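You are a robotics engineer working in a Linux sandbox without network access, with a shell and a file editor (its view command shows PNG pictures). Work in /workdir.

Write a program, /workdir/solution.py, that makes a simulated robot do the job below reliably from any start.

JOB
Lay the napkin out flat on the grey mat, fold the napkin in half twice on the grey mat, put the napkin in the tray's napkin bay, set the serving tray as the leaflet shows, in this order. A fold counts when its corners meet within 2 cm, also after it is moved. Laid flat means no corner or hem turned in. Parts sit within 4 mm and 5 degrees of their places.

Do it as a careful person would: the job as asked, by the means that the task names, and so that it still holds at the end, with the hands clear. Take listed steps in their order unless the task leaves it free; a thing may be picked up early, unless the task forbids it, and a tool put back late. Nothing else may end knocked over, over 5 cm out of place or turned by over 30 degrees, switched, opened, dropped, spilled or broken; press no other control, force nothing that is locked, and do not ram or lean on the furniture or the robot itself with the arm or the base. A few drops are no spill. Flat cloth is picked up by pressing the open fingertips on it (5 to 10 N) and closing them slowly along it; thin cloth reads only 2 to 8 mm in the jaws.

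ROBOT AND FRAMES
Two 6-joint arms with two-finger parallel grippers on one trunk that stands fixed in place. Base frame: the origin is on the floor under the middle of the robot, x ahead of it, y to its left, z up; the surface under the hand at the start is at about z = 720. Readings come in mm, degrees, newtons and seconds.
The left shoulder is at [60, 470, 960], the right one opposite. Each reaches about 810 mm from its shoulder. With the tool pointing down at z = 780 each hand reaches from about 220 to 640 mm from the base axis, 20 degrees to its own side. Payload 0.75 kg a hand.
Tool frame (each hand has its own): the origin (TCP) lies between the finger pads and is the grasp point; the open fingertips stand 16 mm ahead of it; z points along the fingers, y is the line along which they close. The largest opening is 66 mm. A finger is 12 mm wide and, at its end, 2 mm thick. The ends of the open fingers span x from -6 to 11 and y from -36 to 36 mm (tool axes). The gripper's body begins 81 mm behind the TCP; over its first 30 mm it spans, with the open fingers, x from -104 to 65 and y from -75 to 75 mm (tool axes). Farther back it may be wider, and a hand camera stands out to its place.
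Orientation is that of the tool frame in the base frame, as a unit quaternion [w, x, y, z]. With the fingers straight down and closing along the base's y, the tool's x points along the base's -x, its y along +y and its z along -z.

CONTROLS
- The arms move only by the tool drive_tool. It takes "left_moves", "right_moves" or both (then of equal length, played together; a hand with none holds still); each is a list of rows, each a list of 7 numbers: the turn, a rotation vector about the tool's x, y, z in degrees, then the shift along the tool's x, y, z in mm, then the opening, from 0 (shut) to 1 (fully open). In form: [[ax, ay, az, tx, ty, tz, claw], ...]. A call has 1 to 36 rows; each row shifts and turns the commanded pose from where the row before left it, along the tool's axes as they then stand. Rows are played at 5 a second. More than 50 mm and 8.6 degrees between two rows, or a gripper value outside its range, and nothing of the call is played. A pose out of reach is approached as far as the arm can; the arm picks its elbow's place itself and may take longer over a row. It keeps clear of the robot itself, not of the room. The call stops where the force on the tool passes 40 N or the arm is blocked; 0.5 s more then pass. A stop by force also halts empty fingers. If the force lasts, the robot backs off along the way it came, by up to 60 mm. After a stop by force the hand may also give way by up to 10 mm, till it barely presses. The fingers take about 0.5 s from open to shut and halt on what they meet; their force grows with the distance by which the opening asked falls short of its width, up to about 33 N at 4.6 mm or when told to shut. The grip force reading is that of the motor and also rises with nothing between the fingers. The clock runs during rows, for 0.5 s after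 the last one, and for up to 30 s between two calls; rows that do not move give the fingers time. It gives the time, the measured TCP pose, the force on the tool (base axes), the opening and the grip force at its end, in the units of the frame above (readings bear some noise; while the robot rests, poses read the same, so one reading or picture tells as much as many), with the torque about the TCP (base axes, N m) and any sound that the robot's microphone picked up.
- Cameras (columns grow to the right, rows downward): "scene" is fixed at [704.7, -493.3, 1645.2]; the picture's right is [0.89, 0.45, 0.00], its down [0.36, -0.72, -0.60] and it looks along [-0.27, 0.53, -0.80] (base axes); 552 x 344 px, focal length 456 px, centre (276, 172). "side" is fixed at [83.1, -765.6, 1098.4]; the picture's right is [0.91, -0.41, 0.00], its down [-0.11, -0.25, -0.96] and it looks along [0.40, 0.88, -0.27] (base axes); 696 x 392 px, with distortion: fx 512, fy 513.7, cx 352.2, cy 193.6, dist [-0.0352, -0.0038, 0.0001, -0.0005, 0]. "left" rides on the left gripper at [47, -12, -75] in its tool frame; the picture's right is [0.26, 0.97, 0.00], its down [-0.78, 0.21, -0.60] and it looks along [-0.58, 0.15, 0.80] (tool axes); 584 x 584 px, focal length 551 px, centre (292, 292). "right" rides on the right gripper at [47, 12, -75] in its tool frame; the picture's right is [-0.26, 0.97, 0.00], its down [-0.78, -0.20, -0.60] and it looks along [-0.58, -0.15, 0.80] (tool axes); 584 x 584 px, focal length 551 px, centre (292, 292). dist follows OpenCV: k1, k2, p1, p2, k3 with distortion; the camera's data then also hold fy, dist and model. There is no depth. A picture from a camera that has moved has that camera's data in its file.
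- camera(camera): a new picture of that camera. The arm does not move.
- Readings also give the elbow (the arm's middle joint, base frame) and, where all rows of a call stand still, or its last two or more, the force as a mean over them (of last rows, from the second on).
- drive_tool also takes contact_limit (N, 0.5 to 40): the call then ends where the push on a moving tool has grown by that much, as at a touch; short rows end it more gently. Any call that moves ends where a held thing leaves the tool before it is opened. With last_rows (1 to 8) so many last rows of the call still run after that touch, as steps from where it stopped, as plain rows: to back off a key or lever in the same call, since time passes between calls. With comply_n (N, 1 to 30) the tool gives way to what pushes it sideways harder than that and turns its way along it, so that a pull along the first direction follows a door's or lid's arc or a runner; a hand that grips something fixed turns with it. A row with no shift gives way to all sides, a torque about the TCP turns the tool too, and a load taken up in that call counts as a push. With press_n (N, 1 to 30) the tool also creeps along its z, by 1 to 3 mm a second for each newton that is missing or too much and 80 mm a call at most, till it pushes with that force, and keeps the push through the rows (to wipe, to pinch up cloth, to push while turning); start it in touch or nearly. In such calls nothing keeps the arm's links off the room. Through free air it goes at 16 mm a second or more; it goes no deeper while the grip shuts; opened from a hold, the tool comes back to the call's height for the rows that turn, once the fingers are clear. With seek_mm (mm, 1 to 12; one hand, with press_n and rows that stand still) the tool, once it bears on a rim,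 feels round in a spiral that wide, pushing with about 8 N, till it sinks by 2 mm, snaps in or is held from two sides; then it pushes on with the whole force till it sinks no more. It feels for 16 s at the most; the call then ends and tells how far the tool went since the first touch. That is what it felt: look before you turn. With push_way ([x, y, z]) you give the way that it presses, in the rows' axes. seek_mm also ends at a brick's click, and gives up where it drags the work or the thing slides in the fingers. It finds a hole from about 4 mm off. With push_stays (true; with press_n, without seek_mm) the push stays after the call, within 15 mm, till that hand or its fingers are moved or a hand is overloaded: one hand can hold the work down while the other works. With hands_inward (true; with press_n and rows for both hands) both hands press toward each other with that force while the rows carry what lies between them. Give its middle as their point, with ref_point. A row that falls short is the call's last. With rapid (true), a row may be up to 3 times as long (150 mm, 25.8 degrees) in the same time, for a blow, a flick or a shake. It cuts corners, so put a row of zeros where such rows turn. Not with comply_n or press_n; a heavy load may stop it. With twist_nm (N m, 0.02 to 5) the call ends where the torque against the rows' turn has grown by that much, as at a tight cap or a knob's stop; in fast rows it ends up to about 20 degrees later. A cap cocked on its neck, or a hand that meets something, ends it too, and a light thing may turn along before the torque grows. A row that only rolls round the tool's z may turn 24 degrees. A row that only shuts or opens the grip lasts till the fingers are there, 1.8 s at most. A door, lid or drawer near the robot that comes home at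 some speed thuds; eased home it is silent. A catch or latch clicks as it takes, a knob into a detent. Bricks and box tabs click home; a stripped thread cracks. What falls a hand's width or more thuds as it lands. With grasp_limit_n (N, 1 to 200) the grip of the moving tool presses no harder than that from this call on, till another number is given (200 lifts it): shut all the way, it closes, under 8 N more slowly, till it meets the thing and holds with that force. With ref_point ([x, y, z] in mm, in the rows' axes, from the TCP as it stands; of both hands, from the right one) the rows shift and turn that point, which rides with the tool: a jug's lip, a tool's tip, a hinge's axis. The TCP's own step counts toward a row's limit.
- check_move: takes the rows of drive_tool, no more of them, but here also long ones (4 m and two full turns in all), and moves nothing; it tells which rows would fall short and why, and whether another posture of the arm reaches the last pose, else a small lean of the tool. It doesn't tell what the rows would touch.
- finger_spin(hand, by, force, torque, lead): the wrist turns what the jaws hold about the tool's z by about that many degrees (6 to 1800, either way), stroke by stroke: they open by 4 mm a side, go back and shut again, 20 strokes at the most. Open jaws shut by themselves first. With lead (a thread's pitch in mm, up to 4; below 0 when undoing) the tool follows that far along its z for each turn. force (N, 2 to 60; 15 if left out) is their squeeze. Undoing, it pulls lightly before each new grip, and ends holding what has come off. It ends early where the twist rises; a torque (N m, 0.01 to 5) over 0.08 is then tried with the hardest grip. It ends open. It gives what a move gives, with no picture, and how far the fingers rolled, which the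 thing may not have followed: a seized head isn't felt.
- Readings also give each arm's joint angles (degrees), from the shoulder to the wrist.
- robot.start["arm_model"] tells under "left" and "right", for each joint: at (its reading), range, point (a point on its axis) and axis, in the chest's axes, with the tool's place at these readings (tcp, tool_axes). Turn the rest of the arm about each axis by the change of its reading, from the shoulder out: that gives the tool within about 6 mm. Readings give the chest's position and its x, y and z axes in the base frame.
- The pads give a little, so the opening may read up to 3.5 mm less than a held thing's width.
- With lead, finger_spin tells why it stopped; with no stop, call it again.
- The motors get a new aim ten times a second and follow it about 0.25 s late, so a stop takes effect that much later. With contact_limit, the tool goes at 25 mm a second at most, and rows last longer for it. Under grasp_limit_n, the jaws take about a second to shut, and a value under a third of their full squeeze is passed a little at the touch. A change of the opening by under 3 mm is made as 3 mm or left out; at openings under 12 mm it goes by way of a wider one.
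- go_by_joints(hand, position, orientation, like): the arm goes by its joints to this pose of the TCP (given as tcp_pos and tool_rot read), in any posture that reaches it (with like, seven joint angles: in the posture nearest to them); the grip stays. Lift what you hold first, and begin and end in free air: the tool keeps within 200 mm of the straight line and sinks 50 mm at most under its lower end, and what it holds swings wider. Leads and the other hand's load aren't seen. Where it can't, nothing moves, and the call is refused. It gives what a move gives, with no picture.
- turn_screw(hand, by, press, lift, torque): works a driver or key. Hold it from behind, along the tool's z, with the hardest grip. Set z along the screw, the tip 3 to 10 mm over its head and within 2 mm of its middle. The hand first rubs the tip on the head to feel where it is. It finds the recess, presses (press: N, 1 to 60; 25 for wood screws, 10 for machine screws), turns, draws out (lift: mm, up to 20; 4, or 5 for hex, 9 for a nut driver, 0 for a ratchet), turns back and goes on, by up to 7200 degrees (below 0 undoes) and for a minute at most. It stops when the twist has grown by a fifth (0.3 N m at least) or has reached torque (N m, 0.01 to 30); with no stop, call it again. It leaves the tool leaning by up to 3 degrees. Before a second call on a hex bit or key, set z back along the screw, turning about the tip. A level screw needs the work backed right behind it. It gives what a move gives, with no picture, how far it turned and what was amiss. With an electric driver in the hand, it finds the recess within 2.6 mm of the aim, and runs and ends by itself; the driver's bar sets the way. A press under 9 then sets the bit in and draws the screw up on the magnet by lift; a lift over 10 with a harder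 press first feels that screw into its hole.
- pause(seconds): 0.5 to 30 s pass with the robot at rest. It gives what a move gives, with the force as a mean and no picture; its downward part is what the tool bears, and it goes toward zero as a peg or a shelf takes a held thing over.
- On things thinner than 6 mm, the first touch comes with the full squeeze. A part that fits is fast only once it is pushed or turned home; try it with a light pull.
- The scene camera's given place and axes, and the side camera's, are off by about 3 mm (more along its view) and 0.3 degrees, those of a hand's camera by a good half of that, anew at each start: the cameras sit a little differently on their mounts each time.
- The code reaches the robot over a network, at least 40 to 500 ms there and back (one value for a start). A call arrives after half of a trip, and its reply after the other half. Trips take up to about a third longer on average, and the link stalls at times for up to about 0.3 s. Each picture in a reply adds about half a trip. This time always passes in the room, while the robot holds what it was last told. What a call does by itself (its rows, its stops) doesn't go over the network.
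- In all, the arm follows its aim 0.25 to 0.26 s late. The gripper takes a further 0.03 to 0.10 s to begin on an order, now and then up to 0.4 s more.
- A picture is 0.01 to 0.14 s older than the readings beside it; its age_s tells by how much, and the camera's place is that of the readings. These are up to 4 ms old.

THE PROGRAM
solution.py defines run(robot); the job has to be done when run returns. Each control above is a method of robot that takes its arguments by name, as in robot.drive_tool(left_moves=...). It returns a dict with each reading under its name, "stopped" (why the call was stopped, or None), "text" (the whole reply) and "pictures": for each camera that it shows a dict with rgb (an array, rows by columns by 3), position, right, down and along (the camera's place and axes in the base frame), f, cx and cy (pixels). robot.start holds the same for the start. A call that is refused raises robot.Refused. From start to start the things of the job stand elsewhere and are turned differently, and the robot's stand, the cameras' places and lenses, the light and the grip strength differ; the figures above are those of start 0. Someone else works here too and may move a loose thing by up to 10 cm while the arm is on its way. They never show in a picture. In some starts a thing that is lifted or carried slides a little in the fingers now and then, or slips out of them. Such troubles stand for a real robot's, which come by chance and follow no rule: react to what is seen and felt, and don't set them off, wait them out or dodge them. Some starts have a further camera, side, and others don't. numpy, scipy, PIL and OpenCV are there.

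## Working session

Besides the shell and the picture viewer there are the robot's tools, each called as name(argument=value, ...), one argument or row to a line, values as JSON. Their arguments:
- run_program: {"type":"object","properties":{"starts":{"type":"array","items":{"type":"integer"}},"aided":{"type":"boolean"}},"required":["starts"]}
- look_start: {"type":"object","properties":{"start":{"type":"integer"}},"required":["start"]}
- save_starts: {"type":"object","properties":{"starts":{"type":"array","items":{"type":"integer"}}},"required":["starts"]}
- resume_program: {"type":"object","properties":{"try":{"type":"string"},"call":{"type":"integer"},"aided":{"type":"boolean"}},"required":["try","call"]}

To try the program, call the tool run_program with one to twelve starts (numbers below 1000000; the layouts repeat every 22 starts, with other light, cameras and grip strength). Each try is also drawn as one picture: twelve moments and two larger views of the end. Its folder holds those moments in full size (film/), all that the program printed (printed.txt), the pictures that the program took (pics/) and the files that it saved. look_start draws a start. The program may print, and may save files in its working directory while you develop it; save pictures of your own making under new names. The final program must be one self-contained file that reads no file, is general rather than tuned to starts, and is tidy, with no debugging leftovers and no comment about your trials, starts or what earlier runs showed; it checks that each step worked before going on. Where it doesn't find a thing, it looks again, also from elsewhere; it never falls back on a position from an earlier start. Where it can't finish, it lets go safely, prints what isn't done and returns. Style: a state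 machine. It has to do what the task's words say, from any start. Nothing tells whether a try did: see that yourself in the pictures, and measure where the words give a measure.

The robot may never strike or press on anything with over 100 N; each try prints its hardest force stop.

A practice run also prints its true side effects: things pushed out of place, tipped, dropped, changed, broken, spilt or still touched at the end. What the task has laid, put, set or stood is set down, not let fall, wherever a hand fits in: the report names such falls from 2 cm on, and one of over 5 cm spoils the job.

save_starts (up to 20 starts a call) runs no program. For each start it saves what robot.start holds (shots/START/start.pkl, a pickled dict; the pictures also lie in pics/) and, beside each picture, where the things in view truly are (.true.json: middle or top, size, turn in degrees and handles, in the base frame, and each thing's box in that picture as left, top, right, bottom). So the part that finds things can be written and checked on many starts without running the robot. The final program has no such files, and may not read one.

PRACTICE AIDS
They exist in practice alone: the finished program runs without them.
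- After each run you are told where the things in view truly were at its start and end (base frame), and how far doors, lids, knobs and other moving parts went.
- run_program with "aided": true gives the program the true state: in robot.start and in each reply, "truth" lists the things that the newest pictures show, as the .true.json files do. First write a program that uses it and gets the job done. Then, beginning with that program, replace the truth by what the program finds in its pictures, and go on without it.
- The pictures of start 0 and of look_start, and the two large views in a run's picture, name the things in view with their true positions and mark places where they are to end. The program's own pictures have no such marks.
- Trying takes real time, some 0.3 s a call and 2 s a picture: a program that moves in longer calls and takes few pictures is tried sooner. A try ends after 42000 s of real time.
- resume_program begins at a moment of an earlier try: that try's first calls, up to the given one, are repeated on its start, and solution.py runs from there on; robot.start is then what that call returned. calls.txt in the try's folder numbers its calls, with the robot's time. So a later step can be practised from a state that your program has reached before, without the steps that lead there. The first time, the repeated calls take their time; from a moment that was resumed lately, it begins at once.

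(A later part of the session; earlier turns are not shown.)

```bash
cd /workdir; cat src/a_core.py
```

```text
"""Lay out and fold a napkin, put it in the tray's bay and set the condiment tray.

Lengths are in mm and angles in degrees; places are in the robot's base frame.
"""
import warnings
from collections import Counter
from contextlib import suppress

import cv2
import numpy as np
from scipy import ndimage
from scipy.optimize import least_squares
from scipy.spatial.transform import Rotation

TABLE = 720.0
UP = np.array([0.0, 0.0, 1.0])


class Trouble(Exception):
    """A step did not work out."""


# ---------------------------------------------------------------- geometry

def turn(*vector):
    return Rotation.from_rotvec(np.ravel(vector), degrees=True).as_matrix()


def turn_vector(matrix):
    return Rotation.from_matrix(matrix).as_rotvec(degrees=True)


def turn_between(a, b):
    axis = np.cross(a, b)
    return turn(unit(axis) * np.degrees(np.arctan2(norm(axis), np.dot(a, b))))


def norm(v):
    return np.linalg.norm(v, axis=-1)


def unit(v):
    v = np.asarray(v, float)
    return v / np.maximum(norm(v), 1e-9)[..., None]


def heading(angle):
    angle = np.radians(angle)
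    return np.stack([np.cos(angle), np.sin(angle), 0 * angle], -1)


def bearing(v):
    return np.degrees(np.arctan2(v[..., 1], v[..., 0]))


def wrap(angle, period=360.0):
    return (angle + period / 2) % period - period / 2


def at(p, z):
    return np.insert(np.asarray(p, float)[..., :2], 2, z, axis=-1)


def ease(t):
    return t * t * (3 - 2 * t)


# -------------------------------------------------------------------- arms

JAW = 66.0          # widest opening
TIP = 16.0          # the fingertips stand this far ahead of the TCP
ROLL = 168.0        # the wrist rolls this far either way
FINGERS_DOWN = np.diag([-1.0, 1.0, -1.0])
CAMERA_PLACE, CAMERA_SIGHT = np.array([47.0, -12.0, -75.0]), np.array([-0.58, 0.15, 0.80])


def facing(yaw, lean=0.0, side=0.0):
    """Tool axes with the fingers down and closing across yaw, then leaning toward it and to its left."""
    return turn(0, 0, yaw) @ turn(side, -lean, 0) @ FINGERS_DOWN


class Arm:
    """Kinematics of one arm, with the offsets between its motors and its links."""

    LINKS = np.array([[0, 0, 0], [60, 0, 300], [0, 0, 300], [0, 0, 0], [0, 0, 0], [0, 0, 200]], float)
    MOVING = [0, 1, 3, 4, 5, 6]
    GIVE = np.array([0, 1.75, 2.1, 0, 0, 0]) * 1e-4     # degrees for each N mm
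    BENCH = np.array([208.0, 615.0, 836.0])     # a corner of the bench that the arms stand on
    HAND = np.array([[-30, 0, -96, 44], [0, 0, -96, 38], [0, 0, -150, 14],
                     [0, 0, -200, 10], [0, 60, -96, 24], [0, -60, -96, 24]], float)  # balls round the hand: place in tool axes, radius

    def __init__(self, name, start):
        model = start["arm_model"][name]
        self.name, self.side = name, 1 if name == "left" else -1
        self.shoulder = np.array(model["point"][1]) + start["chest position"]
        s = model["axis"][0][2]
        self.axes = np.array([[0, 0, s], [0, 1, 0], [0, 1, 0], [0, 0, s], [0, 1, 0], [0, 0, s]], float)
        self.limits = np.array(model["range"])[self.MOVING]
        self.offsets = np.zeros(6)
        self.mount = np.zeros(6)
        self.lag, self.slack, self.friction = np.zeros(6), np.zeros(6), np.ones(6)
        self.read(start)
        self.command = self.read_pose
        self.opening = min(self.width, JAW)

    def read(self, reply):
        w, x, y, z = reply[self.name + "_tool_rot"]
        self.read_pose = (np.array(reply[self.name + "_tcp_pos"]), Rotation.from_quat([x, y, z, w]).as_matrix())
        self.joints = np.array(reply[self.name + "_joint angles"])[self.MOVING]
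        self.width = reply[self.name + "_grip_width"]
        self.force = np.array(reply.get(self.name + "_mean force", reply[self.name + "_force"]))

    def chain(self, q):
        """The tool's pose, and each joint's axis and place."""
        p, R, axes, places = self.shoulder, np.eye(3), [], []
        for axis, link, angle in zip(self.axes, self.LINKS, q):
            axes.append(R @ axis)
            places.append(p)
            R = R @ turn(axis * angle)
            p = p + R @ link
        return p, R, np.array(axes), np.array(places)

    def solve(self, p, R, near=np.zeros(6)):
        """Joint angles for a pose, elbow up and forearm rolled as in near; None if it is too far or too near."""
        wrist = p - R @ self.LINKS[5] - self.shoulder
        upper, fore, far = norm(self.LINKS[1]), norm(self.LINKS[2]), norm(wrist)
        if not 60 < far < upper + fore - 2:
            return None
        crank = np.degrees(np.arctan2(self.LINKS[1, 0], self.LINKS[1, 2]))
        lean = np.degrees(np.arctan2(norm(wrist[:2]), wrist[2])
                          - np.arccos((upper ** 2 + far ** 2 - fore ** 2) / (2 * upper * far)))
        bend = np.degrees(np.arccos((far ** 2 - upper ** 2 - fore ** 2) / (2 * upper * fore)))
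        rest = (turn(0, 0, bearing(wrist)) @ turn(0, lean + bend, 0)).T @ R
        s = self.axes[0, 2]
        roll = s * near[3] + wrap(bearing(rest[:, 2]) - s * near[3], 180)
        rest = turn(0, 0, -roll) @ rest
        pitch = np.degrees(np.arctan2(rest[0, 2], rest[2, 2]))
        spin = bearing((turn(0, -pitch, 0) @ rest)[:, 0])
        return np.array([s * bearing(wrist), lean - crank, bend + crank, s * roll, pitch, s * spin])

    def posture(self, p, R):
        """The joint angles for a pose close to the present one."""
        q = self.solve(p, R, self.joints)
        if q is None:
            raise Trouble(f"the {self.name} hand cannot reach {np.round(p)}")
        return q

    def reaches(self, p, R, spare=1.0):
        q, margin = self.solve(p, R), spare * np.array([2, 2, 2, 5, 5, 5])
        if q is None or not 23 + margin[2] < q[2] < 155 - margin[2]:
            return False
        hand = p + self.HAND[:, :3] @ R.T
        if np.any(norm(np.maximum(np.abs(hand) - self.BENCH, 0)) < self.HAND[:, 3] + 4 * spare) or p[0] < 190 and p[2] < 880:
            return False
        q = q - self.offsets
        return bool(np.all(q > self.limits[:, 0] + margin) and np.all(q < self.limits[:, 1] - margin))

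    def line(self, first, p, R):
        """Joint angles that take the TCP straight from a posture to a pose, without swinging the wrist over."""
        last = self.solve(p, R)
        if last is None:
            raise Trouble(f"the {self.name} hand cannot reach {np.round(p)}")
        ends = np.array([[*place, *self.stance(place, axes)] for place, axes in (self.chain(first)[:2], (p, R))])
        keys = np.linspace(*ends, 13)
        try:
            q = [first]
            for key in keys[1:-1]:
                q.append(self.solve(key[:3], self.nearest_attitude(key[:3], *key[3:], spare=0.0), q[-1]))
            q = np.array(q + [self.solve(p, R, q[-1])])
            steps = np.abs(np.diff(q[:, 3:], axis=0))
            if (steps.max() < 40 and np.abs(q[:, 3]).max() < 140 and np.abs(q[:, 5]).max() < 174
                    and steps[np.abs(q[1:, 4]) < 8, 0].sum() < 6):
                return q
        except Trouble:
            pass
        if abs(last[4]) < 3:
            last[3], last[5] = first[3], np.clip(last[3] + last[5] - first[3], -ROLL, ROLL)
        q = np.linspace(first, last, 13)
        share = np.concatenate([[0], np.cumsum(np.clip(np.abs(q[1:, 4] + q[:-1, 4]) / 2 - 6, 0.01, 15))])
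        rolled = first[3] + (last[3] - first[3]) * share / share[-1]
        q[:, 3], q[:, 5] = rolled, np.clip(q[:, 5] + q[:, 3] - rolled, -174, 174)
        for joints, key in zip(q[1:-1], keys[1:-1]):
            for _ in range(4):
                here, _, axes, places = self.chain(joints)
                step = np.linalg.lstsq(np.cross(axes[:3], here - places[:3]).T, key[:3] - here, rcond=0.05)[0]
                joints[:3] = np.clip(joints[:3] + np.clip(np.degrees(step), -15, 15), [-170, -100, 25], [170, 68, 153])
        return q

    def yielding(self, q, newtons):
        """How far beyond a posture the soft joints must be sent to press down that hard in it."""
        p, _, axes, places = self.chain(q)
        return (np.cross(p - places, -UP) * axes).sum(1) * self.GIVE * newtons

    def play(self, q):
        """How far friction holds each joint behind its aim; the shoulder's grows with its load."""
        out = norm((self.chain(q)[3][5] - self.shoulder)[:2])
        return self.friction * [0.1, 0.07 + 0.0017 * out, 0.26, 0.1, 0.15, 0.1]

    def strength(self, p, R):
        """How hard the hand can press down in a pose before a joint is sent to its limit."""
        q = self.solve(p, R)
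        return next((newtons for newtons in range(32, 0, -4) if self.reaches(*self.chain(q + self.yielding(q, newtons))[:2], 0.3)), 0)

    def row(self, p, R, opening):
        """The row that moves the command on to a pose; slack keeps which way each joint was last pulled."""
        (last_p, last_R), self.command, self.opening = self.command, (p, R), opening
        before, after = self.solve(last_p, last_R, self.joints), self.solve(p, R, self.joints)
        if before is not None and after is not None:
            self.slack = np.clip(self.slack + wrap(after - before) / self.play(after), -1, 1)
        return [float(v) for v in (*turn_vector(last_R.T @ R), *(last_R.T @ (p - last_p)), np.clip(opening / JAW, 0, 1))]

    def gauge(self):
        """Note how far the joints lag behind their aims; the hand must be free."""
        self.lag = self.posture(*self.command) - self.posture(*self.read_pose)

    def error(self, q, offsets=None):
        """The shift and turn that take a read pose to the true one."""
        p, R = self.chain(q)[:2]
        true_p, true_R = self.chain(q + (self.offsets if offsets is None else offsets))[:2]
        change = true_R @ R.T
        return true_p - change @ p, change

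    @property
    def pose(self):
        shift, change = self.error(self.joints)
        return shift + change @ self.read_pose[0], change @ self.read_pose[1]

    @property
    def place(self):
        return self.pose[0]

    @property
    def tips(self):
        p, R = self.pose
        return p + R[:, 2] * TIP

    @property
    def holds(self):
        return self.opening == 0 and self.width > 0.25

    def azimuth(self, p):
        return bearing(np.asarray(p[:2]) - self.shoulder[:2])

    def attitude(self, p, lean=0.0, roll=0.0, side=0.0):
        """Fingers down, rolled about themselves, then leaning away from the shoulder and to its left."""
        return facing(self.azimuth(p), lean, side) @ turn(0, 0, -roll)

    def stance(self, p, R):
        """The lean, roll and side that attitude() takes for this pose."""
        local = turn(0, 0, -self.azimuth(p)) @ R
        swing = turn_between(-UP, local[:, 2])
        side, back, _ = turn_vector(swing)
        return -back, bearing((swing.T @ local @ FINGERS_DOWN)[:, 0]), side

    def nearest_attitude(self, p, lean, roll, side=0.0, spare=1.0):
        """The attitude, with its lean changed as little as the arm's reach demands."""
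        for change in sorted(range(-70, 71), key=abs):
            R = self.attitude(p, lean + change, roll, side)
            if self.reaches(p, R, spare):
                return R
        raise Trouble(f"the {self.name} hand cannot reach {np.round(p)}")

    def aim(self, p, lean=0.0, yaw=None, opening=None):
        """A stop for Body.go(); with the fingers down the camera looks toward yaw and they close across it."""
        return self.rolled(p, lean, 0.0 if yaw is None else np.clip(wrap(yaw - self.azimuth(p)), -ROLL, ROLL), opening)

    def rolled(self, p, lean, roll, opening=None):
        p = np.asarray(p, float)
        return p, self.nearest_attitude(p, lean, roll), opening

    def handy(self, p, yaw, most=90.0):
        """Of yaw and its opposite, the one that rolls the wrist less, and by no more than most."""
        return self.azimuth(p) + np.clip(wrap(yaw - self.azimuth(p), 180), -most, most)

    def poised(self, spot, R, opening=None):
        """A stop with the fingertips on a spot, leaning away from R as little as the reach demands."""
        out = np.cross(heading(self.azimuth(spot)), UP)
        for lean in sorted(range(-30, 61, 2), key=abs):
            axes = turn(out * lean) @ R
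            if self.reaches(spot - axes[:, 2] * TIP, axes, 1.5):
                return spot - axes[:, 2] * TIP, axes, opening
        raise Trouble(f"the {self.name} hand cannot reach {np.round(spot)}")

    def standing(self, spot, yaw, lean=0.0):
        """Tool axes with both fingertips on a spot, closing across yaw and leaning as near to lean as may be."""
        for change in sorted(range(-44, 45, 2), key=abs):
            R = facing(yaw, lean + change)
            if all(self.reaches(spot - R[:, 2] * TIP + rise * UP, R, spare) for rise, spare in ((-24, 0), (0, 1.5), (50, 1.5))):
                return R
        raise Trouble(f"the {self.name} hand cannot stand at {np.round(spot)}")

    def can_stand(self, spot, yaw):
        try:
            return self.standing(spot, yaw) is not None
        except Trouble:
            return False

    def standing_yaw(self, spot, yaw):
        """The yaw nearest to that one, or to its opposite, at which the hand can stand on a spot."""
        yaws = [self.handy(spot, yaw, most) for most in (90, 60, 45, 30, 20, 10, 0)]
        return next((yaw for yaw in yaws if self.can_stand(spot, yaw)), yaws[-1])

    def pointing(self, p, yaw, lean, opening=None):
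        """A stop with the fingers as near to that yaw and lean as the reach allows."""
        ways = [(way, change) for way in np.linspace(yaw, self.azimuth(p), 6) for change in range(-30, 22, 3)]
        for way, change in sorted(ways, key=lambda option: abs(option[0] - yaw) + abs(option[1])):
            if self.reaches(p, facing(way, lean + change)):
                return p, facing(way, lean + change), opening
        raise Trouble(f"the {self.name} hand cannot reach {np.round(p)}")

    def within_reach(self, x, radius):
        """The spot on the table at that x and that far from the shoulder, toward the other arm."""
        across = np.sqrt(radius ** 2 - (x - self.shoulder[0]) ** 2)
        return np.array([x, self.shoulder[1] - self.side * across, TABLE])

    def overlooking(self, spot, height, rolls=(0,)):
        """A stop from which the camera looks down at a spot, as steeply as the arm allows with one of the rolls."""
        out = heading(self.azimuth(spot))
        ways = [(slant, share, roll) for slant in range(0, 66, 3) for share in (1.0, 0.88, 0.76) for roll in rolls]
        for slant, share, roll in sorted(ways, key=lambda way: way[0] - 200 * way[1] + abs(way[2]) / 30):
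            stop = self.sighting(spot + height * share * (turn(np.cross(out, UP) * slant) @ UP), spot, bearing(out) + roll)
            if stop:
                return stop
        raise Trouble(f"the {self.name} camera cannot look at {np.round(spot)}")

    def sighting(self, eye, target, yaw=None):
        """A stop that puts the hand's camera at eye, looking at target; None if it is out of reach."""
< truncated lines 328-429 >
            if stopped:
                for arm in aims:
                    arm.command, arm.slack = arm.read_pose, np.zeros(6)
                return stopped
        return None

    def follow(self, curves, speed=200.0):
        """Move along curves, {arm: t -> (joint angles, opening)} with t from 0 to 1, at up to speed mm/s."""
        gaps = {}
        for arm, curve in curves.items():
            p, R = arm.chain(curve(0)[0] - arm.offsets)[:2]
            gaps[arm] = arm.command[0] - p, turn_vector(arm.command[1] @ R.T)

        def aims_at(arm, times):
            for t in times:
                q, opening = curves[arm](t)
                p, R = arm.chain(q - arm.offsets)[:2]
                left = max(0.0, 1 - 4 * t)
                yield p + gaps[arm][0] * left, turn(gaps[arm][1] * left) @ R, opening

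        fine = np.linspace(0, 1, 61)
        effort = np.zeros(len(fine) - 1)
        for arm, curve in curves.items():
            poses = list(aims_at(arm, fine))
            effort = np.maximum(effort, np.abs(np.diff([curve(t)[0] for t in fine], axis=0)).max(1) / 14)
            effort = np.maximum(effort, [max(norm(b[0] - a[0]) / min(speed / 5, self.ROW_MM),
                                             norm(turn_vector(a[1].T @ b[1])) / self.ROW_DEGREES)
                                         for a, b in zip(poses, poses[1:])])
        done = np.concatenate([[0], np.cumsum(effort + 1e-6)])
        ramp = 2 if done[-1] > 2 else 0
        for count in range(int(np.ceil(done[-1])) + ramp, 400):
            steps = np.minimum(np.minimum(np.arange(count) + 1, count - np.arange(count)), ramp + 1)
            times = np.interp(np.cumsum(steps) / steps.sum() * done[-1], done, fine)
            aims = {arm: list(aims_at(arm, times)) for arm in curves}
            if all(norm(b[0] - a[0]) < 49.5 and norm(turn_vector(a[1].T @ b[1])) < 8.5
                   for arm, poses in aims.items() for a, b in zip([arm.command] + poses, poses)):
                return self.drive(aims)
        raise Trouble("no smooth way was found for the arm")

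    def route(self, arm, *stops):
        """A curve from here through stops (place, axes, opening); None keeps a value."""
        joints, openings = [arm.joints + arm.offsets], [arm.opening]
        for p, R, opening in stops:
            if R is None:
                R = arm.nearest_attitude(p, *arm.stance(*arm.chain(joints[-1])[:2]))
            joints += list(arm.line(joints[-1], p, R)[1:])
            openings.append(openings[-1] if opening is None else opening)
        table = np.column_stack([joints, np.interp(np.linspace(0, 1, len(joints)), np.linspace(0, 1, len(openings)), openings)])

        def curve(t):
            row = np.array([np.interp(t, np.linspace(0, 1, len(table)), column) for column in table.T])
            return row[:6], row[6]
        return curve

    def move(self, stops, **options):
        """Take arms through their stops, {arm: [stop, ...]}; a way that falls short is taken up again."""
        for _ in range(3):
            stopped = self.follow({arm: self.route(arm, *way) for arm, way in stops.items()}, **options)
            if not stopped:
                return
            for arm in stops:
                if f"({arm.name} hand): the held thing left" in stopped:
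                    self.grip(arm, max(arm.width, 24))
            if "out of reach" not in stopped:
                raise Trouble(stopped)
            stops = {arm: way[-1:] for arm, way in stops.items()}
        raise Trouble("an arm did not get where it was sent")

    def go(self, arm, *stops, **options):
        self.move({arm: stops}, **options)

    def go_both(self, left_stops, right_stops, **options):
        self.move({self.left: left_stops, self.right: right_stops}, **options)

    def grip(self, arm, opening, rows=1):
        return self.drive({arm: [(*arm.command, w) for w in np.linspace(arm.opening, opening, rows + 1)[1:]]})

    def play_joints(self, arm, aims):
        """Send the motors through (joint angles, opening), in as many rows as that takes."""
        poses = [(*arm.command, arm.opening)]
        for q, opening in aims:
            (last_p, last_R, last_opening), (p, R) = poses[-1], arm.chain(q - arm.offsets)[:2]
            twist = turn_vector(R @ last_R.T)
            for share in np.linspace(0, 1, 2 + int(max(norm(p - last_p) / self.ROW_MM, norm(twist) / self.ROW_DEGREES)))[1:]:
                poses.append((last_p + (p - last_p) * share, turn(twist * share) @ last_R, last_opening + (opening - last_opening) * share))
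        return self.drive({arm: poses[1:]})

    def feel_friction(self, arm):
        """Come to the present posture from either side, to learn how far friction holds the shoulder and the elbow back."""
        q, lags = arm.posture(*arm.command) + arm.offsets, []
        for way in (1, -1):
            self.play_joints(arm, [(q - way * step, arm.opening) for step in (2, 4, 4, 3, 2, 1.2, 0.5, 0)])
            arm.gauge()
            lags.append(arm.lag)
        log('   friction', arm.name, np.round((lags[0] - lags[1]) / 2 / arm.play(q), 2).tolist(), np.round((lags[0] + lags[1]) / 2, 2).tolist())  #D
        arm.friction[1:3] *= np.clip((lags[0] - lags[1]) / 2 / arm.play(q), 0.3, 2)[1:3]

    def trace(self, arm, poses, newtons=0.0, openings=None):
        """Take a free hand exactly through poses (place, axes): each joint is sent ahead by its play, the way it turns."""
        arm.gauge()
        last, pulled, aims = arm.solve(*arm.pose, arm.joints), arm.slack, []
        play = arm.play(last)
        sag = arm.lag - play * pulled
        for (p, R), opening in zip(poses, openings or [arm.opening] * len(poses)):
            q = arm.posture(p, R)
            moved = np.abs(q - last) > 0.12
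            pulled, last = np.where(moved, np.sign(q - last), pulled), np.where(moved, q, last)
            arm.lag = sag + play * pulled
            aims.append((q + arm.yielding(q, newtons) + arm.lag, opening))
        return self.play_joints(arm, aims)

    def settle(self, arm, p, R=None, within=1.5, tries=3):
        """Work off what the soft joints lag behind a pose."""
        for _ in range(tries):
            here, axes = arm.pose
            twist = np.zeros(3) if R is None else turn_vector(R @ axes.T)
            if norm(p - here) < within and norm(twist) < within / 2:
                break
            step = (p - here) * min(1.0, 20 / max(norm(p - here), 1e-6))
            if self.drive({arm: [(arm.command[0] + step, turn(np.clip(twist, -3, 3)) @ arm.command[1], arm.opening)]}):
                break

    def bear(self, arm, poses, newtons):
        """Press the fingertips down through poses (place of the tips, axes, opening)."""
        postures = [(arm.posture(tips - R[:, 2] * TIP, R), opening) for tips, R, opening in poses]
        return self.play_joints(arm, [(q + arm.yielding(q, newtons) + arm.lag, opening) for q, opening in postures])

    def touch(self, arm, spot, R, opening, within=2.0, straddle=0.0):
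        """Set the fingertips down on a spot, coming at least that far apart; returns the spot at the height at which they met it."""
        over, miss, wide = spot - R[:, 2] * TIP, np.zeros(3), max(opening, straddle)
        self.go(arm, (over + 50 * UP, R, wide), (over + 20 * UP, R, wide), speed=160)
        for tries_left in (2, 1, 0):
            for height in (14, 7):
                self.settle(arm, over + height * UP - miss, R, within=1.0, tries=1)
            if arm.tips[2] > spot[2] + 11:
                self.settle(arm, over + 7 * UP - miss, R, within=1.0, tries=1)
            if wide > opening:
                self.grip(arm, opening, 2)
            arm.gauge()
            self.bear(arm, [(spot - miss + UP * z, R, opening) for z in (3, 0, 0)], 2)
            for _ in range(4):
                height = arm.tips[2]
                self.bear(arm, [(at(spot - miss, height), R, opening)], 4)
                if height - arm.tips[2] < 1.2:
                    break
            off = at(arm.tips - spot, 0)
            if not tries_left or abs(off @ R[:, 1]) < within and norm(off) < 2.5 * within:
                return at(spot - miss, arm.tips[2])
            miss = miss + 0.6 * off
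            self.go(arm, (over + 30 * UP, R, opening), (over + 28 * UP, R, wide))

    def hover(self, arm, p, R, opening=None):
        """Bring the free hand exactly to a pose from above, so that its joints are ready to go on downward."""
        self.go(arm, (p + 26 * UP, R, opening), speed=110)
        for rises in ((18, 12), (5, 0)):
            ceiling = max(arm.place[2] - 2, p[2] - 3)
            self.trace(arm, [(at(p, min(p[2] + rise, ceiling)), R) for rise in rises])
            log('      hover', round(ceiling + 2 - p[2]), arm.place - p)  #D

    def lower(self, arm, poses):
        """Lower what the hand holds exactly along poses (place, axes), pressing lightly on what it meets."""
        first, R = poses[0]
        self.hover(arm, first + 9 * UP, R)
        log('      over', arm.place - first - 9 * UP)  #D
        self.trace(arm, [(first + rise * UP, R) for rise in (5, 2.5)] + poses, 1.5)
        log('      down', arm.place - poses[-1][0], arm.force)  #D

    def push(self, arm, pushes, enough=np.inf):
        """Push straight down with growing force, or until the hand has sunk far enough, and ease off."""
        tips, R, most = arm.tips, arm.pose[1], max(arm.strength(*arm.pose), 8)
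        for newtons in pushes:
            self.bear(arm, [(at(tips, arm.tips[2] - 1), R, arm.opening)] * 2, min(newtons, most))
            log('      push', min(newtons, most), arm.tips - tips, arm.force)  #D
            if newtons >= most or norm(arm.force) > 28 or newtons > 12 and tips[2] - arm.tips[2] > enough:
                break
        self.bear(arm, [(at(tips, arm.tips[2]), R, arm.opening)], 0)

    def pinch(self, arm, spot, R, opening, newtons=5.0, within=2.0):
        """Gather flat cloth between the fingertips."""
        spot = self.touch(arm, spot, R, opening, within, straddle=34)
        widths = [opening, *np.linspace(opening, 0, 2 + int(opening / 5))]
        for _ in range(3):
            if not self.bear(arm, [(spot, R, width) for width in widths], newtons):
                break
            widths = np.linspace(arm.width, 0, 2 + int(arm.width / 5))
        log('   pinch', spot, 'tips', arm.tips - spot, 'w', arm.width, 'F', arm.force)  #D
        self.check_grip(arm)

    def check_grip(self, arm, least=0.3, back=(0, 0, 0)):
        if arm.width < least:
            self.let_go(arm, back)
            raise Trouble("the fingers did not get hold of the cloth")

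    def nip(self, arm, spot, R, opening):
        """Close the fingertips on a spot without pressing down, so that they take only what stands higher."""
        p = spot - R[:, 2] * TIP
        self.go(arm, (p + 75 * UP, R, opening), speed=180)
        self.hover(arm, p + 16 * UP, R)
        self.trace(arm, [(p + rise * UP, R) for rise in (10, 5, 2, 0)])
        pic(self, arm, 'nip'); log('   toe', arm.place - p)  #D
        self.grip(arm, 0, 5)
        log('   nip w', arm.width)  #D
        self.check_grip(arm)

    def arch(self, arm, spot, R):
        """Push cloth up into an arch between the fingertips and leave it standing; returns the height of its foot."""
        spot = self.touch(arm, spot, R, JAW, within=3)
        self.bear(arm, [(spot, R, width) for width in [JAW, *np.arange(JAW, 29, -3)]], 12)
        self.bear(arm, [(spot + UP * rise, R, arm.opening) for rise in (6, 12, 12)], 0)
        return spot[2]

    def scoop(self, arm, edge, way, depth, slant, back=0.0):
        """Slip the lower of the slanted fingers that way under a raised edge, and close on it, drawing back meanwhile."""
        R, gape = facing(bearing(way) - 90, 0, slant), 54
        p = edge + R[:, 1] * gape / 2 - R[:, 2] * TIP
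        self.go(arm, (p - way * 10 + 70 * UP, R, gape), speed=180)
        self.hover(arm, p - way * 10 + 14 * UP, R)
        self.trace(arm, [(p - way * 8 + rise * UP, R) for rise in (8, 3, 1)])
        self.trace(arm, [(p + way * run, R) for run in np.linspace(-6, depth, 5)])
        for _ in range(3):
            if (arm.place - p) @ way > depth - 6:
                break
            log('   stalled', arm.place - p)  #D
            self.trace(arm, [(at(p + way * depth, min(arm.place[2] + 0.5, p[2] + 2)), R)])
        pic(self, arm, 'scoop'); log('   toe', arm.place - p)  #D
        if back:
            runs, openings = np.interp(range(8), (0, 1, 7), (2, 3, back)), [gape, gape, 46, 38, 30, 22, 14, 0]
            self.trace(arm, [(arm.place - way * run + 2 * UP, R) for run in runs], openings=openings)
        else:
            self.grip(arm, 0, 4)
        log('   scoop w', arm.width, arm.place - p)  #D

    def wipe(self, arm, flap, way, before):
        """Pin cloth with one fingertip some way before a flap, and sweep the other through the flap, close over the cloth."""
        R = arm.standing(flap + way * 10, arm.standing_yaw(flap + way * 10, bearing(way) + 90))
        way = R[:, 1] * np.sign(R[:, 1] @ way)
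        tilt = turn(np.cross(way, UP) * 5)
        R, line = tilt @ R, tilt @ way
        spot = self.touch(arm, flap - way * before + line * 7, R, 14, within=4) - line * 7
        log('   wipe', spot, round(bearing(way)), 'lean', round(np.degrees(np.arccos(-R[2, 2]))))  #D
        self.bear(arm, [(spot + line * width / 2, R, width) for width in np.linspace(14, JAW, 8)], 3)
        self.go(arm, (arm.place + 70 * UP, None, None))

    def slide(self, arm, spot, goal, turned=0.0):
        """Press the open fingertips on cloth and take it along to the goal, turning with it."""
        goal = goal + unit(at(goal - spot, 0)) * 8      # the soft joints stop short by so much
        yaw = arm.azimuth((spot + goal) / 2)
        first, last = arm.standing(spot, yaw - turned / 2), arm.standing(goal, yaw + turned / 2)
        way, spot = at(goal - spot, 0), self.touch(arm, spot, first, 40, within=6)
        self.bear(arm, [(spot + way * t, turn(turn_vector(last @ first.T) * t) @ first, 40)
                        for t in ease(np.linspace(0, 1, 4 + int(norm(way) / 18)))], 6)
        self.go(arm, (arm.place + 60 * UP, None, None))

    def smooth_out(self, arm, way):
        """Set pinched cloth down that way on, and stroke it flat with the opening fingers."""
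        tips, R = arm.tips, arm.pose[1]
        spot, arm.lag = at(tips + way, TABLE), np.zeros(6)
        self.go(arm, (spot - way * 0.4 + 12 * UP - R[:, 2] * TIP, R, None), speed=80)
        self.bear(arm, [(spot, R, 0)], 1)
        self.bear(arm, [(spot, R, opening) for opening in (0, 14, 28, 42)], 3)
        self.go(arm, (arm.place + 90 * UP, None, None))

    def let_go(self, arm, back=(0, 0, 0)):
        """Open a little, so that the fingers take no cloth along, and rise."""
        self.grip(arm, 24, 2)
        self.go(arm, (arm.place + back + 20 * UP, None, None), (arm.place + back + 90 * UP, None, JAW), speed=140)
```

```bash
cd /workdir; cat src/e_part_sight.py; cat src/h_job.py
```

```text
# ------------------------------------------------ seeing the parts and wells

class Shape:
    """An upright round thing of convex pieces, each a list of (radius, height).

    Rims are circles that show whole from above; bands show only at the front.
    """

    def __init__(self, *pieces, rims=(), bands=()):
        self.pieces, self.rims, self.bands = pieces, rims, bands
        self.profile = np.concatenate(pieces).astype(float)
        self.radius, self.height = self.profile.max(0)

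    @staticmethod
    def circle(radius, height, first=0.0, last=360.0):
        return np.array([heading(angle) * radius + height * UP for angle in np.linspace(first, last, 40)])

    def edges(self, view, foot):
        """Points on the edges that a view shows of it, and the way across them in the picture."""
        curves, hulls, front = [], [], bearing(view.eye - foot)
        for piece in self.pieces:
            rings = np.concatenate([self.circle(*point) for point in piece])
            hull = cv2.convexHull(view.project(foot + rings).astype(np.float32), returnPoints=False).ravel()
            hull = rings[[*hull, hull[0]]]
            run = np.concatenate([[0], np.cumsum(norm(np.diff(hull, axis=0)))])
            curves.append(np.column_stack([np.interp(np.linspace(0, run[-1], 90), run, column) for column in hull.T]))
            hulls.append(view.project(foot + hull).astype(np.float32))
        shown = [cv2.pointPolygonTest(hulls[k - 1], pixel, True) < 2
                 for k, curve in enumerate(curves) for pixel in view.project(foot + curve)]
        curves += [self.circle(*rim) for rim in self.rims if foot[2] + rim[1] < view.eye[2] - 15]
        curves += [self.circle(*band, front - 70, front + 70)[::2] for band in self.bands]
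        along = np.concatenate([np.gradient(view.project(foot + curve), axis=0) for curve in curves])
        shown += [True] * (len(along) - len(shown))
        return np.concatenate(curves)[shown], unit(along[shown, ::-1] * [1, -1])

    def best(self, view, feet, step):
        """Of feet about a step apart, the one at which the view shows its edges best, and the share of them that shows."""
        middle, free = feet.mean(0), view.free()
        blur = max(1.0, 0.55 * step * view.focal[0] / norm(middle + self.height * UP - view.eye))
        smooth = cv2.GaussianBlur(np.log(view.rgb.astype(np.float32) + 25), (0, 0), blur)
        slopes = np.stack(np.gradient(smooth, axis=(1, 0)), -1) * blur * free[..., None, None]
        points, across = self.edges(view, middle)
        pixels = view.project(feet[:, None] + points).astype(np.float32)
        slope = [cv2.remap(slopes[..., axis].copy(), pixels, None, cv2.INTER_LINEAR) * across[:, axis, None] for axis in (0, 1)]
        strength = norm(slope[0] + slope[1])
        best = np.argmax((strength / (strength + 0.12)).sum(1))
        seen = sample(free, pixels[best], 0) > 0
        return feet[best], np.sum(strength[best] > 0.03) / max(seen.sum(), 0.5 * len(seen))

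    def fit(self, view, foot, span=12.0, level=False):
        """Where it stands, up to span from foot, and the share of its edges that the view shows there."""
        for step, count, depths in ((2.0, int(span / 2), 0), (0.9, 3, 3), (0.35, 3, 3), (0.35, 1, 2))[:2 if level else 4]:
            depths = 0 if level else depths
            shifts = np.mgrid[-count:count + 1, -count:count + 1, -depths:depths + 1].reshape(3, -1).T
            ray = unit(foot + self.profile[:, 1].mean() * UP - view.eye)
            foot, share = self.best(view, foot + step * shifts @ np.array([[1, 0, 0], [0, 1, 0], 2.5 * ray]), step)
        return foot, share

    def agree(self, views, foot):
        """Where the nearest views that have all of it in sight put it on the table, and how much of it they show."""
        bounds = foot + np.concatenate([self.circle(radius + 4, height) for radius, height in self.profile])
        views = [view for view in views if sample(view.free(), view.project(bounds), 0).mean() > 0.9]
        views.sort(key=lambda view: norm(view.eye - foot))
        fits = [self.fit(view, foot, 6 + 0.18 * self.height, level=True) for view in views[:2]]
        feet, shares = zip(*fits or [(foot, 0)])
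        return np.mean(feet, 0), np.mean(shares) - 0.03 * norm(feet[0] - feet[-1]) - 0.1 * (len(fits) < 2)


POT = Shape([(21, 0), (22, 2), (22, 46)], rims=[(22, 46), (17.8, 46)], bands=[(22, 37), (22, 17)])
CRUET = Shape([(21, 0), (22, 2), (22, 58), (12, 76)], [(12, 72), (12, 95)], rims=[(12, 95), (8, 95)], bands=[(22, 40), (22, 16)])
LID = Shape([(21.8, 7.2), (21.8, 9), (20.5, 10.3)])
STOPPER = Shape([(11.3, 11.7), (11.3, 22.5), (9, 25.5)])
WELL = Shape([(23.6, 14)])
SECTIONS = {POT: (44, 15, 22), CRUET: (52, 0, 21), LID: (11, 0, 21), STOPPER: (20, 0, 11)}  # height and radii of solid colour


def likeness(view, colour):
    """How much each pixel looks that colour, from 0 to 1."""
    rgb = balanced(view)
    r, g, b = np.moveaxis(rgb / (rgb.sum(-1, keepdims=True) + 20), -1, 0)
    if colour == "black":
        light = rgb.mean(-1) / np.percentile(rgb.mean(-1), 80)
        return np.clip((0.62 - light) / 0.2, 0, 1) * np.clip((0.14 - np.ptp([r, g, b], axis=0)) / 0.06, 0, 1)
    tint = dict(yellow=(np.minimum(g, r) - b - 0.08) / 0.12, blue=(b - g - 0.04) / 0.09, green=(g - np.maximum(r, b) - 0.02) / 0.08,
                cork=np.minimum(r - b - 0.1, 1.6 * (r - g) - (g - b)) / 0.04)
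    return np.clip(tint[colour], 0, 1)


def stopper_pose(view, spot):
    """The middle of the stopper's head near a spot, and the way in which its cork sticks out if it has toppled, else None."""
    spot = at(spot, TABLE + STOPPER.radius)
    points = spot + at(np.moveaxis(np.mgrid[-34:35, -34:35], 0, -1), 0)
    yellow, cork = (view.shows(likeness(view, colour), points) > 0.5 for colour in ("yellow", "cork"))
    yellow &= ~cork & (norm(points - spot) < 24)
    if yellow.sum() < 150:
        return spot, None
    head = points[yellow].mean(0)
    if yellow[norm(points - head) < 4].mean() < 0.3:
        return head - UP, UP
    moment = (points - head)[cork & (norm(points - head) < 20)].sum(0)
    log('   cork', moment, 'slant', (view.eye - head)[:2] / (view.eye - head)[2])  #D
    # Seen on a slant, a standing stopper shows some cork toward the camera.
    return head, unit(moment) if norm(moment - 700 * at(unit(view.eye - head), 0)) > 620 else None


def colour_plan(views, colour, points):
    """How much the views show that colour at the points."""
    shown = np.array([view.shows(likeness(view, colour), points) for view in views])
    return np.nansum(shown, 0) / (np.isfinite(shown).sum(0) + 0.3)


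def find_lying(views, colour, shape, level, allowed):
    """How well a vessel shows on its side on that level, the middle of its label there, and the way to its foot."""
    points, ((_, top), (_, bottom)), found = plan(level + 1.8 * shape.radius), shape.bands, []
    evidence, free = colour_plan(views, colour, points), allowed(points, level)
    steps = at(np.moveaxis(np.mgrid[-38:39, -38:39], 0, -1) * CELL, 0)
    for way in heading(np.arange(0, 360, 6)):
        heights, aside = (top + bottom) / 2 - steps @ way, np.abs(steps @ np.cross(way, UP))
        outside = np.max([aside - np.interp(heights, *shape.profile.T[::-1]), -heights, heights - shape.height], 0)
        coloured = (outside < 0) & ((heights > top) | (heights < bottom))
        plain = (outside < 9) & ~coloured
        scores = np.where(free, cv2.filter2D(evidence, -1, coloured / coloured.sum() - 1.3 * plain / plain.sum()), -1)
        found.append((scores.max(), at(points.reshape(-1, 3)[scores.argmax()], level + shape.radius), way))
    return max(found, key=lambda option: option[0])


def find_standing(views, colour, shape, level, allowed):
    """The best places, among the allowed ones, for a thing of that colour and shape to stand on that level."""
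    height, inner, outer = SECTIONS[shape]
    points = plan(level + height)
    evidence = colour_plan(views, colour, points)
    radii = norm(np.moveaxis(np.mgrid[-18:19, -18:19], 0, -1)) * CELL
    inside, around = (radii >= inner) & (radii <= outer), (radii > outer + 3) & (radii < outer + 10)
    scores = cv2.filter2D(evidence, -1, inside / inside.sum() - 1.3 * around / around.sum())
    scores[~allowed(points, level)] = -1
    found = []
    for _ in range(3):
        cell = np.unravel_index(scores.argmax(), scores.shape)
        found.append((scores[cell], at(points[cell], level)))
        scores[norm(points - points[cell]) < 40] = -1
    return found


# ------------------------------------------------------------------ the job

# For each pair of survey pictures and each hand: place, lean and yaw.
SURVEY = [(((300, 330, 1080), -10, -30), ((230, -280, 1050), -5, 10)),
          (((250, 170, 1060), 0, 10), ((330, -330, 1020), -15, 60)),
          (((430, 330, 980), -15, -95), ((260, -170, 940), 5, -20)),
          (((330, 110, 940), 15, -40), ((470, -330, 960), 0, 110)),
          (((300, 420, 1150), -15, -5), ((300, -40, 1030), 5, 20)),
          (((480, 380, 1200), -25, 100), ((380, -60, 930), 25, 70)),
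          (((400, 30, 960), 20, 0), ((300, -400, 1000), 0, 30)),
          (((480, 120, 1000), 10, -130), ((380, -330, 900), 15, 40))]

# Where the job goes on after a trouble in each state.
FALLBACK = dict(survey="survey", find_napkin="find_napkin", lift_napkin="find_napkin", hang_up="find_napkin",
                pass_tip="take_hem", take_hem="take_hem", lay_double="take_hem", take_neighbour="take_hem",
                swap_diagonal="take_hem", lay_flat="take_hem",
                spread="lift_napkin", mark_hem="spread", hand_over_hem="spread", pinch_hem="spread", fold_first="spread",
                settle_strip="lift_napkin", check_strip="lift_napkin", take_end="settle_strip", fold_second="settle_strip",
                check_square="lift_napkin", open_flap="check_square", stow="check_square", check_bay="lift_napkin",
                find_parts="find_parts", choose_way="find_parts", aim_at_seat="find_parts", take_part="find_parts",
                carry_part="put_back", seat_part="put_back", stand_part="put_back", put_back="find_parts",
                right_part="find_parts", check_part="find_parts", press_cap="find_parts", check_tray="find_parts")
# How often these states are tried, and what comes then.
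TRIES = dict(hang_up=(8, "lift_napkin"), take_hem=(12, "lift_napkin"), spread=(3, "lift_napkin"), settle_strip=(7, "lift_napkin"),
             check_square=(7, "lift_napkin"), survey=(4, "finish"), find_napkin=(4, "finish"), find_parts=(14, "finish"))
MOST_TROUBLES = 90


class Job(NapkinSteps, TraySteps):
    """The state machine."""

    def __init__(self, body):
        self.body, self.left, self.right = body, body.left, body.right
        self.tray = self.mat = self.napkin_place = None
        self.napkin_yaw, self.red_hems, self.turned_round = 0.0, {}, False
        self.troubles, self.fallback, self.visits = 0, "survey", Counter()
        self.missed, self.wanted = np.zeros(3), None
        self.stowed, self.parts = False, all_parts()

    @property
    def bay(self):
        return Frame(self.tray.place(-40, 0), self.tray.yaw, (232, 250))

    def survey(self):
        """Look at the table from many sides, calibrate the arms by it and find the tray and the mat."""
        body, views = self.body, []
        for left, right in SURVEY:
            body.go_both([self.left.aim(*left, JAW)], [self.right.aim(*right, JAW)], speed=240)
            views += [body.view(arm) for arm in body.arms]
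        miss, rays = calibrate(body.arms, views)
        if miss > 0.6 or min(rays) < 100:
            raise Trouble("the hands' pictures do not fit together")
        self.tray = find_tray(views)
        self.mat = find_mat(views, self.tray)
        self.napkin_place = Lying(views, TABLE + 25).frame.middle
        body.move({arm: [arm.aim((490, 190 * arm.side, 960), 20)] for arm in body.arms})
        for arm in body.arms:
            body.feel_friction(arm)
        return "lift_napkin"

    def free_hands(self, keeper=None):
        """Set down what the hands hold, but for the keeper, and raise them."""
        body = self.body
        for arm in body.arms:
            if arm is keeper:
                continue
            if arm.holds and not keeper:
                out = at(arm.place - arm.shoulder, 0)
                spot = arm.shoulder + unit(out) * min(norm(out), 710)
                if arm.place[2] > TABLE + 250:
                    spot = arm.within_reach(420, 700 if arm is self.right else 400)
                body.go(arm, (at(spot, min(arm.place[2], TABLE + 60)), None, None), speed=130)
            body.grip(arm, JAW, 2)
            body.go(arm, arm.aim(at(arm.place + [0, 60 * arm.side, 0], max(arm.place[2], TABLE + 200)), 40))

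    def recover(self):
        """Make ready for the state that follows a trouble."""
        holder = next((arm for arm in self.body.arms if arm.holds), None)
        if self.fallback == "put_back" and self.part.is_in(self.move[0]):
            return self.fallback
        if self.fallback in ("find_parts", "put_back"):
            for arm in self.body.arms:
                if arm.opening == 0:
                    self.body.grip(arm, min(arm.width + 14, JAW), 2)
            return "find_parts"
        if self.fallback == "take_hem" and holder:
            self.free_hands(holder)
            if holder.place[2] < TABLE + 500:
                nearer = holder.place + unit(at(holder.shoulder - holder.place, 0)) * 90
                self.body.go(holder, holder.aim(at(nearer, TABLE + 540), 80))
            return self.fallback
        self.free_hands()
        return "lift_napkin" if self.fallback == "take_hem" else self.fallback

    def finish(self):
        """Take the hands clear and tell what is not done."""
        for arm in self.body.arms:
            with suppress(Trouble, self.body.robot.Refused):
                if arm.holds:
                    self.free_hands()
                self.park(arm)
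        if not self.stowed:
            print("Not done: the napkin does not lie folded in its bay.")
        for part in self.parts:
            if not part.seated:
                print(f"Not done: the {part.name} is not in its place.")

    def run(self, state="survey"):
        while state != "finish" and self.troubles < MOST_TROUBLES:
            _D.state = state; _D.tag = ''; save_state(self, state); log(f'== {state} t={_D.now} real={time.time() - _D.t0:.0f}')  #D
            if state == O('until', None) and _D.calls > _D.begun: return  #D
            self.visits[state] += 1
            most, then = TRIES.get(state, (np.inf, None))
            if self.visits[state] > most:
                log('!!', state, 'too often')  #D
                self.troubles, self.fallback, state = self.troubles + 1, then, "recover"
            try:
                state = getattr(self, state)()
            except (Trouble, self.body.robot.Refused, ValueError, IndexError) as trouble:
                # The last two come of a picture in which too little of what is sought shows.
                if not isinstance(trouble, Trouble): log(traceback.format_exc())  #D
                print(f"{self.body.time:.0f} s, {state}: {trouble}")
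                log('!!', state, trouble)  #D
                self.troubles, self.fallback, state = self.troubles + 1, FALLBACK.get(state, self.fallback), "recover"
        self.finish()
```

```bash
cd /workdir; sed -n 325,432p src/a_core.py
```

```text
    def sighting(self, eye, target, yaw=None):
        """A stop that puts the hand's camera at eye, looking at target; None if it is out of reach."""
        mirror = np.array([1, self.side, 1])
        way = unit(np.asarray(target, float) - eye)
        yaw = bearing(way) if yaw is None else yaw
        tilt = np.degrees(np.arctan2(way @ heading(yaw), -way[2]))
        R = facing(yaw, tilt - 36)
        R = turn_between(R @ (CAMERA_SIGHT * mirror), way) @ R
        p = eye - R @ (CAMERA_PLACE * mirror)
        return (p, R, JAW) if self.reaches(p, R) else None


# ---------------------------------------------------------------- pictures

FINGER_SHAPES = ([[0, 118], [135, 105], [132, 195], [0, 435]],
                 [[445, 245], [472, 192], [584, 255], [584, 584], [505, 584]])


class View:
    """A picture with its hand's camera, whose place follows the arm's calibration."""

    def __init__(self, arm, picture):
        self.arm, self.joints, self.rgb = arm, arm.joints, np.asarray(picture["rgb"])
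        self.focal = np.array([picture["f"], picture.get("fy", picture["f"])])
        self.centre = np.array([picture["cx"], picture["cy"]])
        self.bulge = np.array(picture.get("dist", [0.0, 0.0]))[:2]
        u, _, v = np.linalg.svd(np.array([picture["right"], picture["down"], picture["along"]]).T)
        self.given = (np.array(picture["position"], float), u @ v)
        self.locate()

    def located(self, offsets, mount):
        p, R = self.given
        shift, change = self.arm.error(self.joints, offsets)
        return shift + change @ (p + R @ mount[3:]), change @ R @ turn(mount[:3])

    def locate(self):
        self.eye, self.axes = self.located(self.arm.offsets, self.arm.mount)

    def project(self, points):
        """Pixel indices of points; those behind the camera land far outside."""
        c = (np.asarray(points, float) - self.eye) @ self.axes
        x = np.where(c[..., 2:] > 1, c[..., :2] / np.maximum(c[..., 2:], 1), 50.0)
        r2 = np.minimum((x ** 2).sum(-1, keepdims=True), 1.5)
        return x * (1 + self.bulge[0] * r2 + self.bulge[1] * r2 ** 2) * self.focal + self.centre - 0.5

    def own_rays(self, pixels):
        x = seen = (np.asarray(pixels, float) + 0.5 - self.centre) / self.focal
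        for _ in range(4):
            r2 = (x ** 2).sum(-1, keepdims=True)
            x = seen / (1 + self.bulge[0] * r2 + self.bulge[1] * r2 ** 2)
        return unit(np.concatenate([x, np.ones_like(x[..., :1])], -1))

    def shows(self, image, points):
        """What an image of this view holds at a grid of points; NaN where they are not seen."""
        image = image.astype(np.float32)
        image[self.free() == 0] = np.nan
        return cv2.remap(image, self.project(points).astype(np.float32), None, cv2.INTER_LINEAR,
                         borderValue=(np.nan,) * 3)

    def free(self):
        """The part of the picture that the open fingers leave free."""
        mask = np.ones(self.rgb.shape[:2], np.uint8)
        for shape in FINGER_SHAPES:
            cv2.fillPoly(mask, [np.array(shape)], 0)
        return cv2.erode(mask if self.arm.name == "left" else mask[:, ::-1].copy(), np.ones((11, 11), np.uint8))


# ------------------------------------------------------------------ motion

class Body:
    """Both arms and the cameras, moved in true poses."""

    ROW_MM, ROW_DEGREES, ROWS = 46.0, 7.9, 36

    def __init__(self, robot):
        self.robot = robot
        self.left, self.right = Arm("left", robot.start), Arm("right", robot.start)
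        self.arms, self.time = (self.left, self.right), robot.start["time"]

    def other(self, arm):
        return self.right if arm is self.left else self.left

    def take(self, reply):
        for arm in self.arms:
            arm.read(reply)
        self.time = reply["time"]
        return reply

    def view(self, arm):
        return View(arm, self.robot.camera(camera=arm.name)["pictures"][arm.name])

    def wait(self, seconds):
        self.take(self.robot.pause(seconds=seconds))

    def drive(self, aims):
        """Play rows through the aims, {arm: [(place, axes, opening), ...]} as the motors read them.

        Returns why they were cut short, or None.
        """
        count = len(next(iter(aims.values())))
        for first in range(0, count, self.ROWS):
            moves = {arm.name + "_moves": [arm.row(*pose) for pose in poses[first:first + self.ROWS]] for arm, poses in aims.items()}
            reply = self.take(self.robot.drive_tool(**moves))
            stopped = reply["stopped"] or next((key for key in reply if "out of reach" in key), None)
            if stopped:
                for arm in aims:
                    arm.command, arm.slack = arm.read_pose, np.zeros(6)
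```

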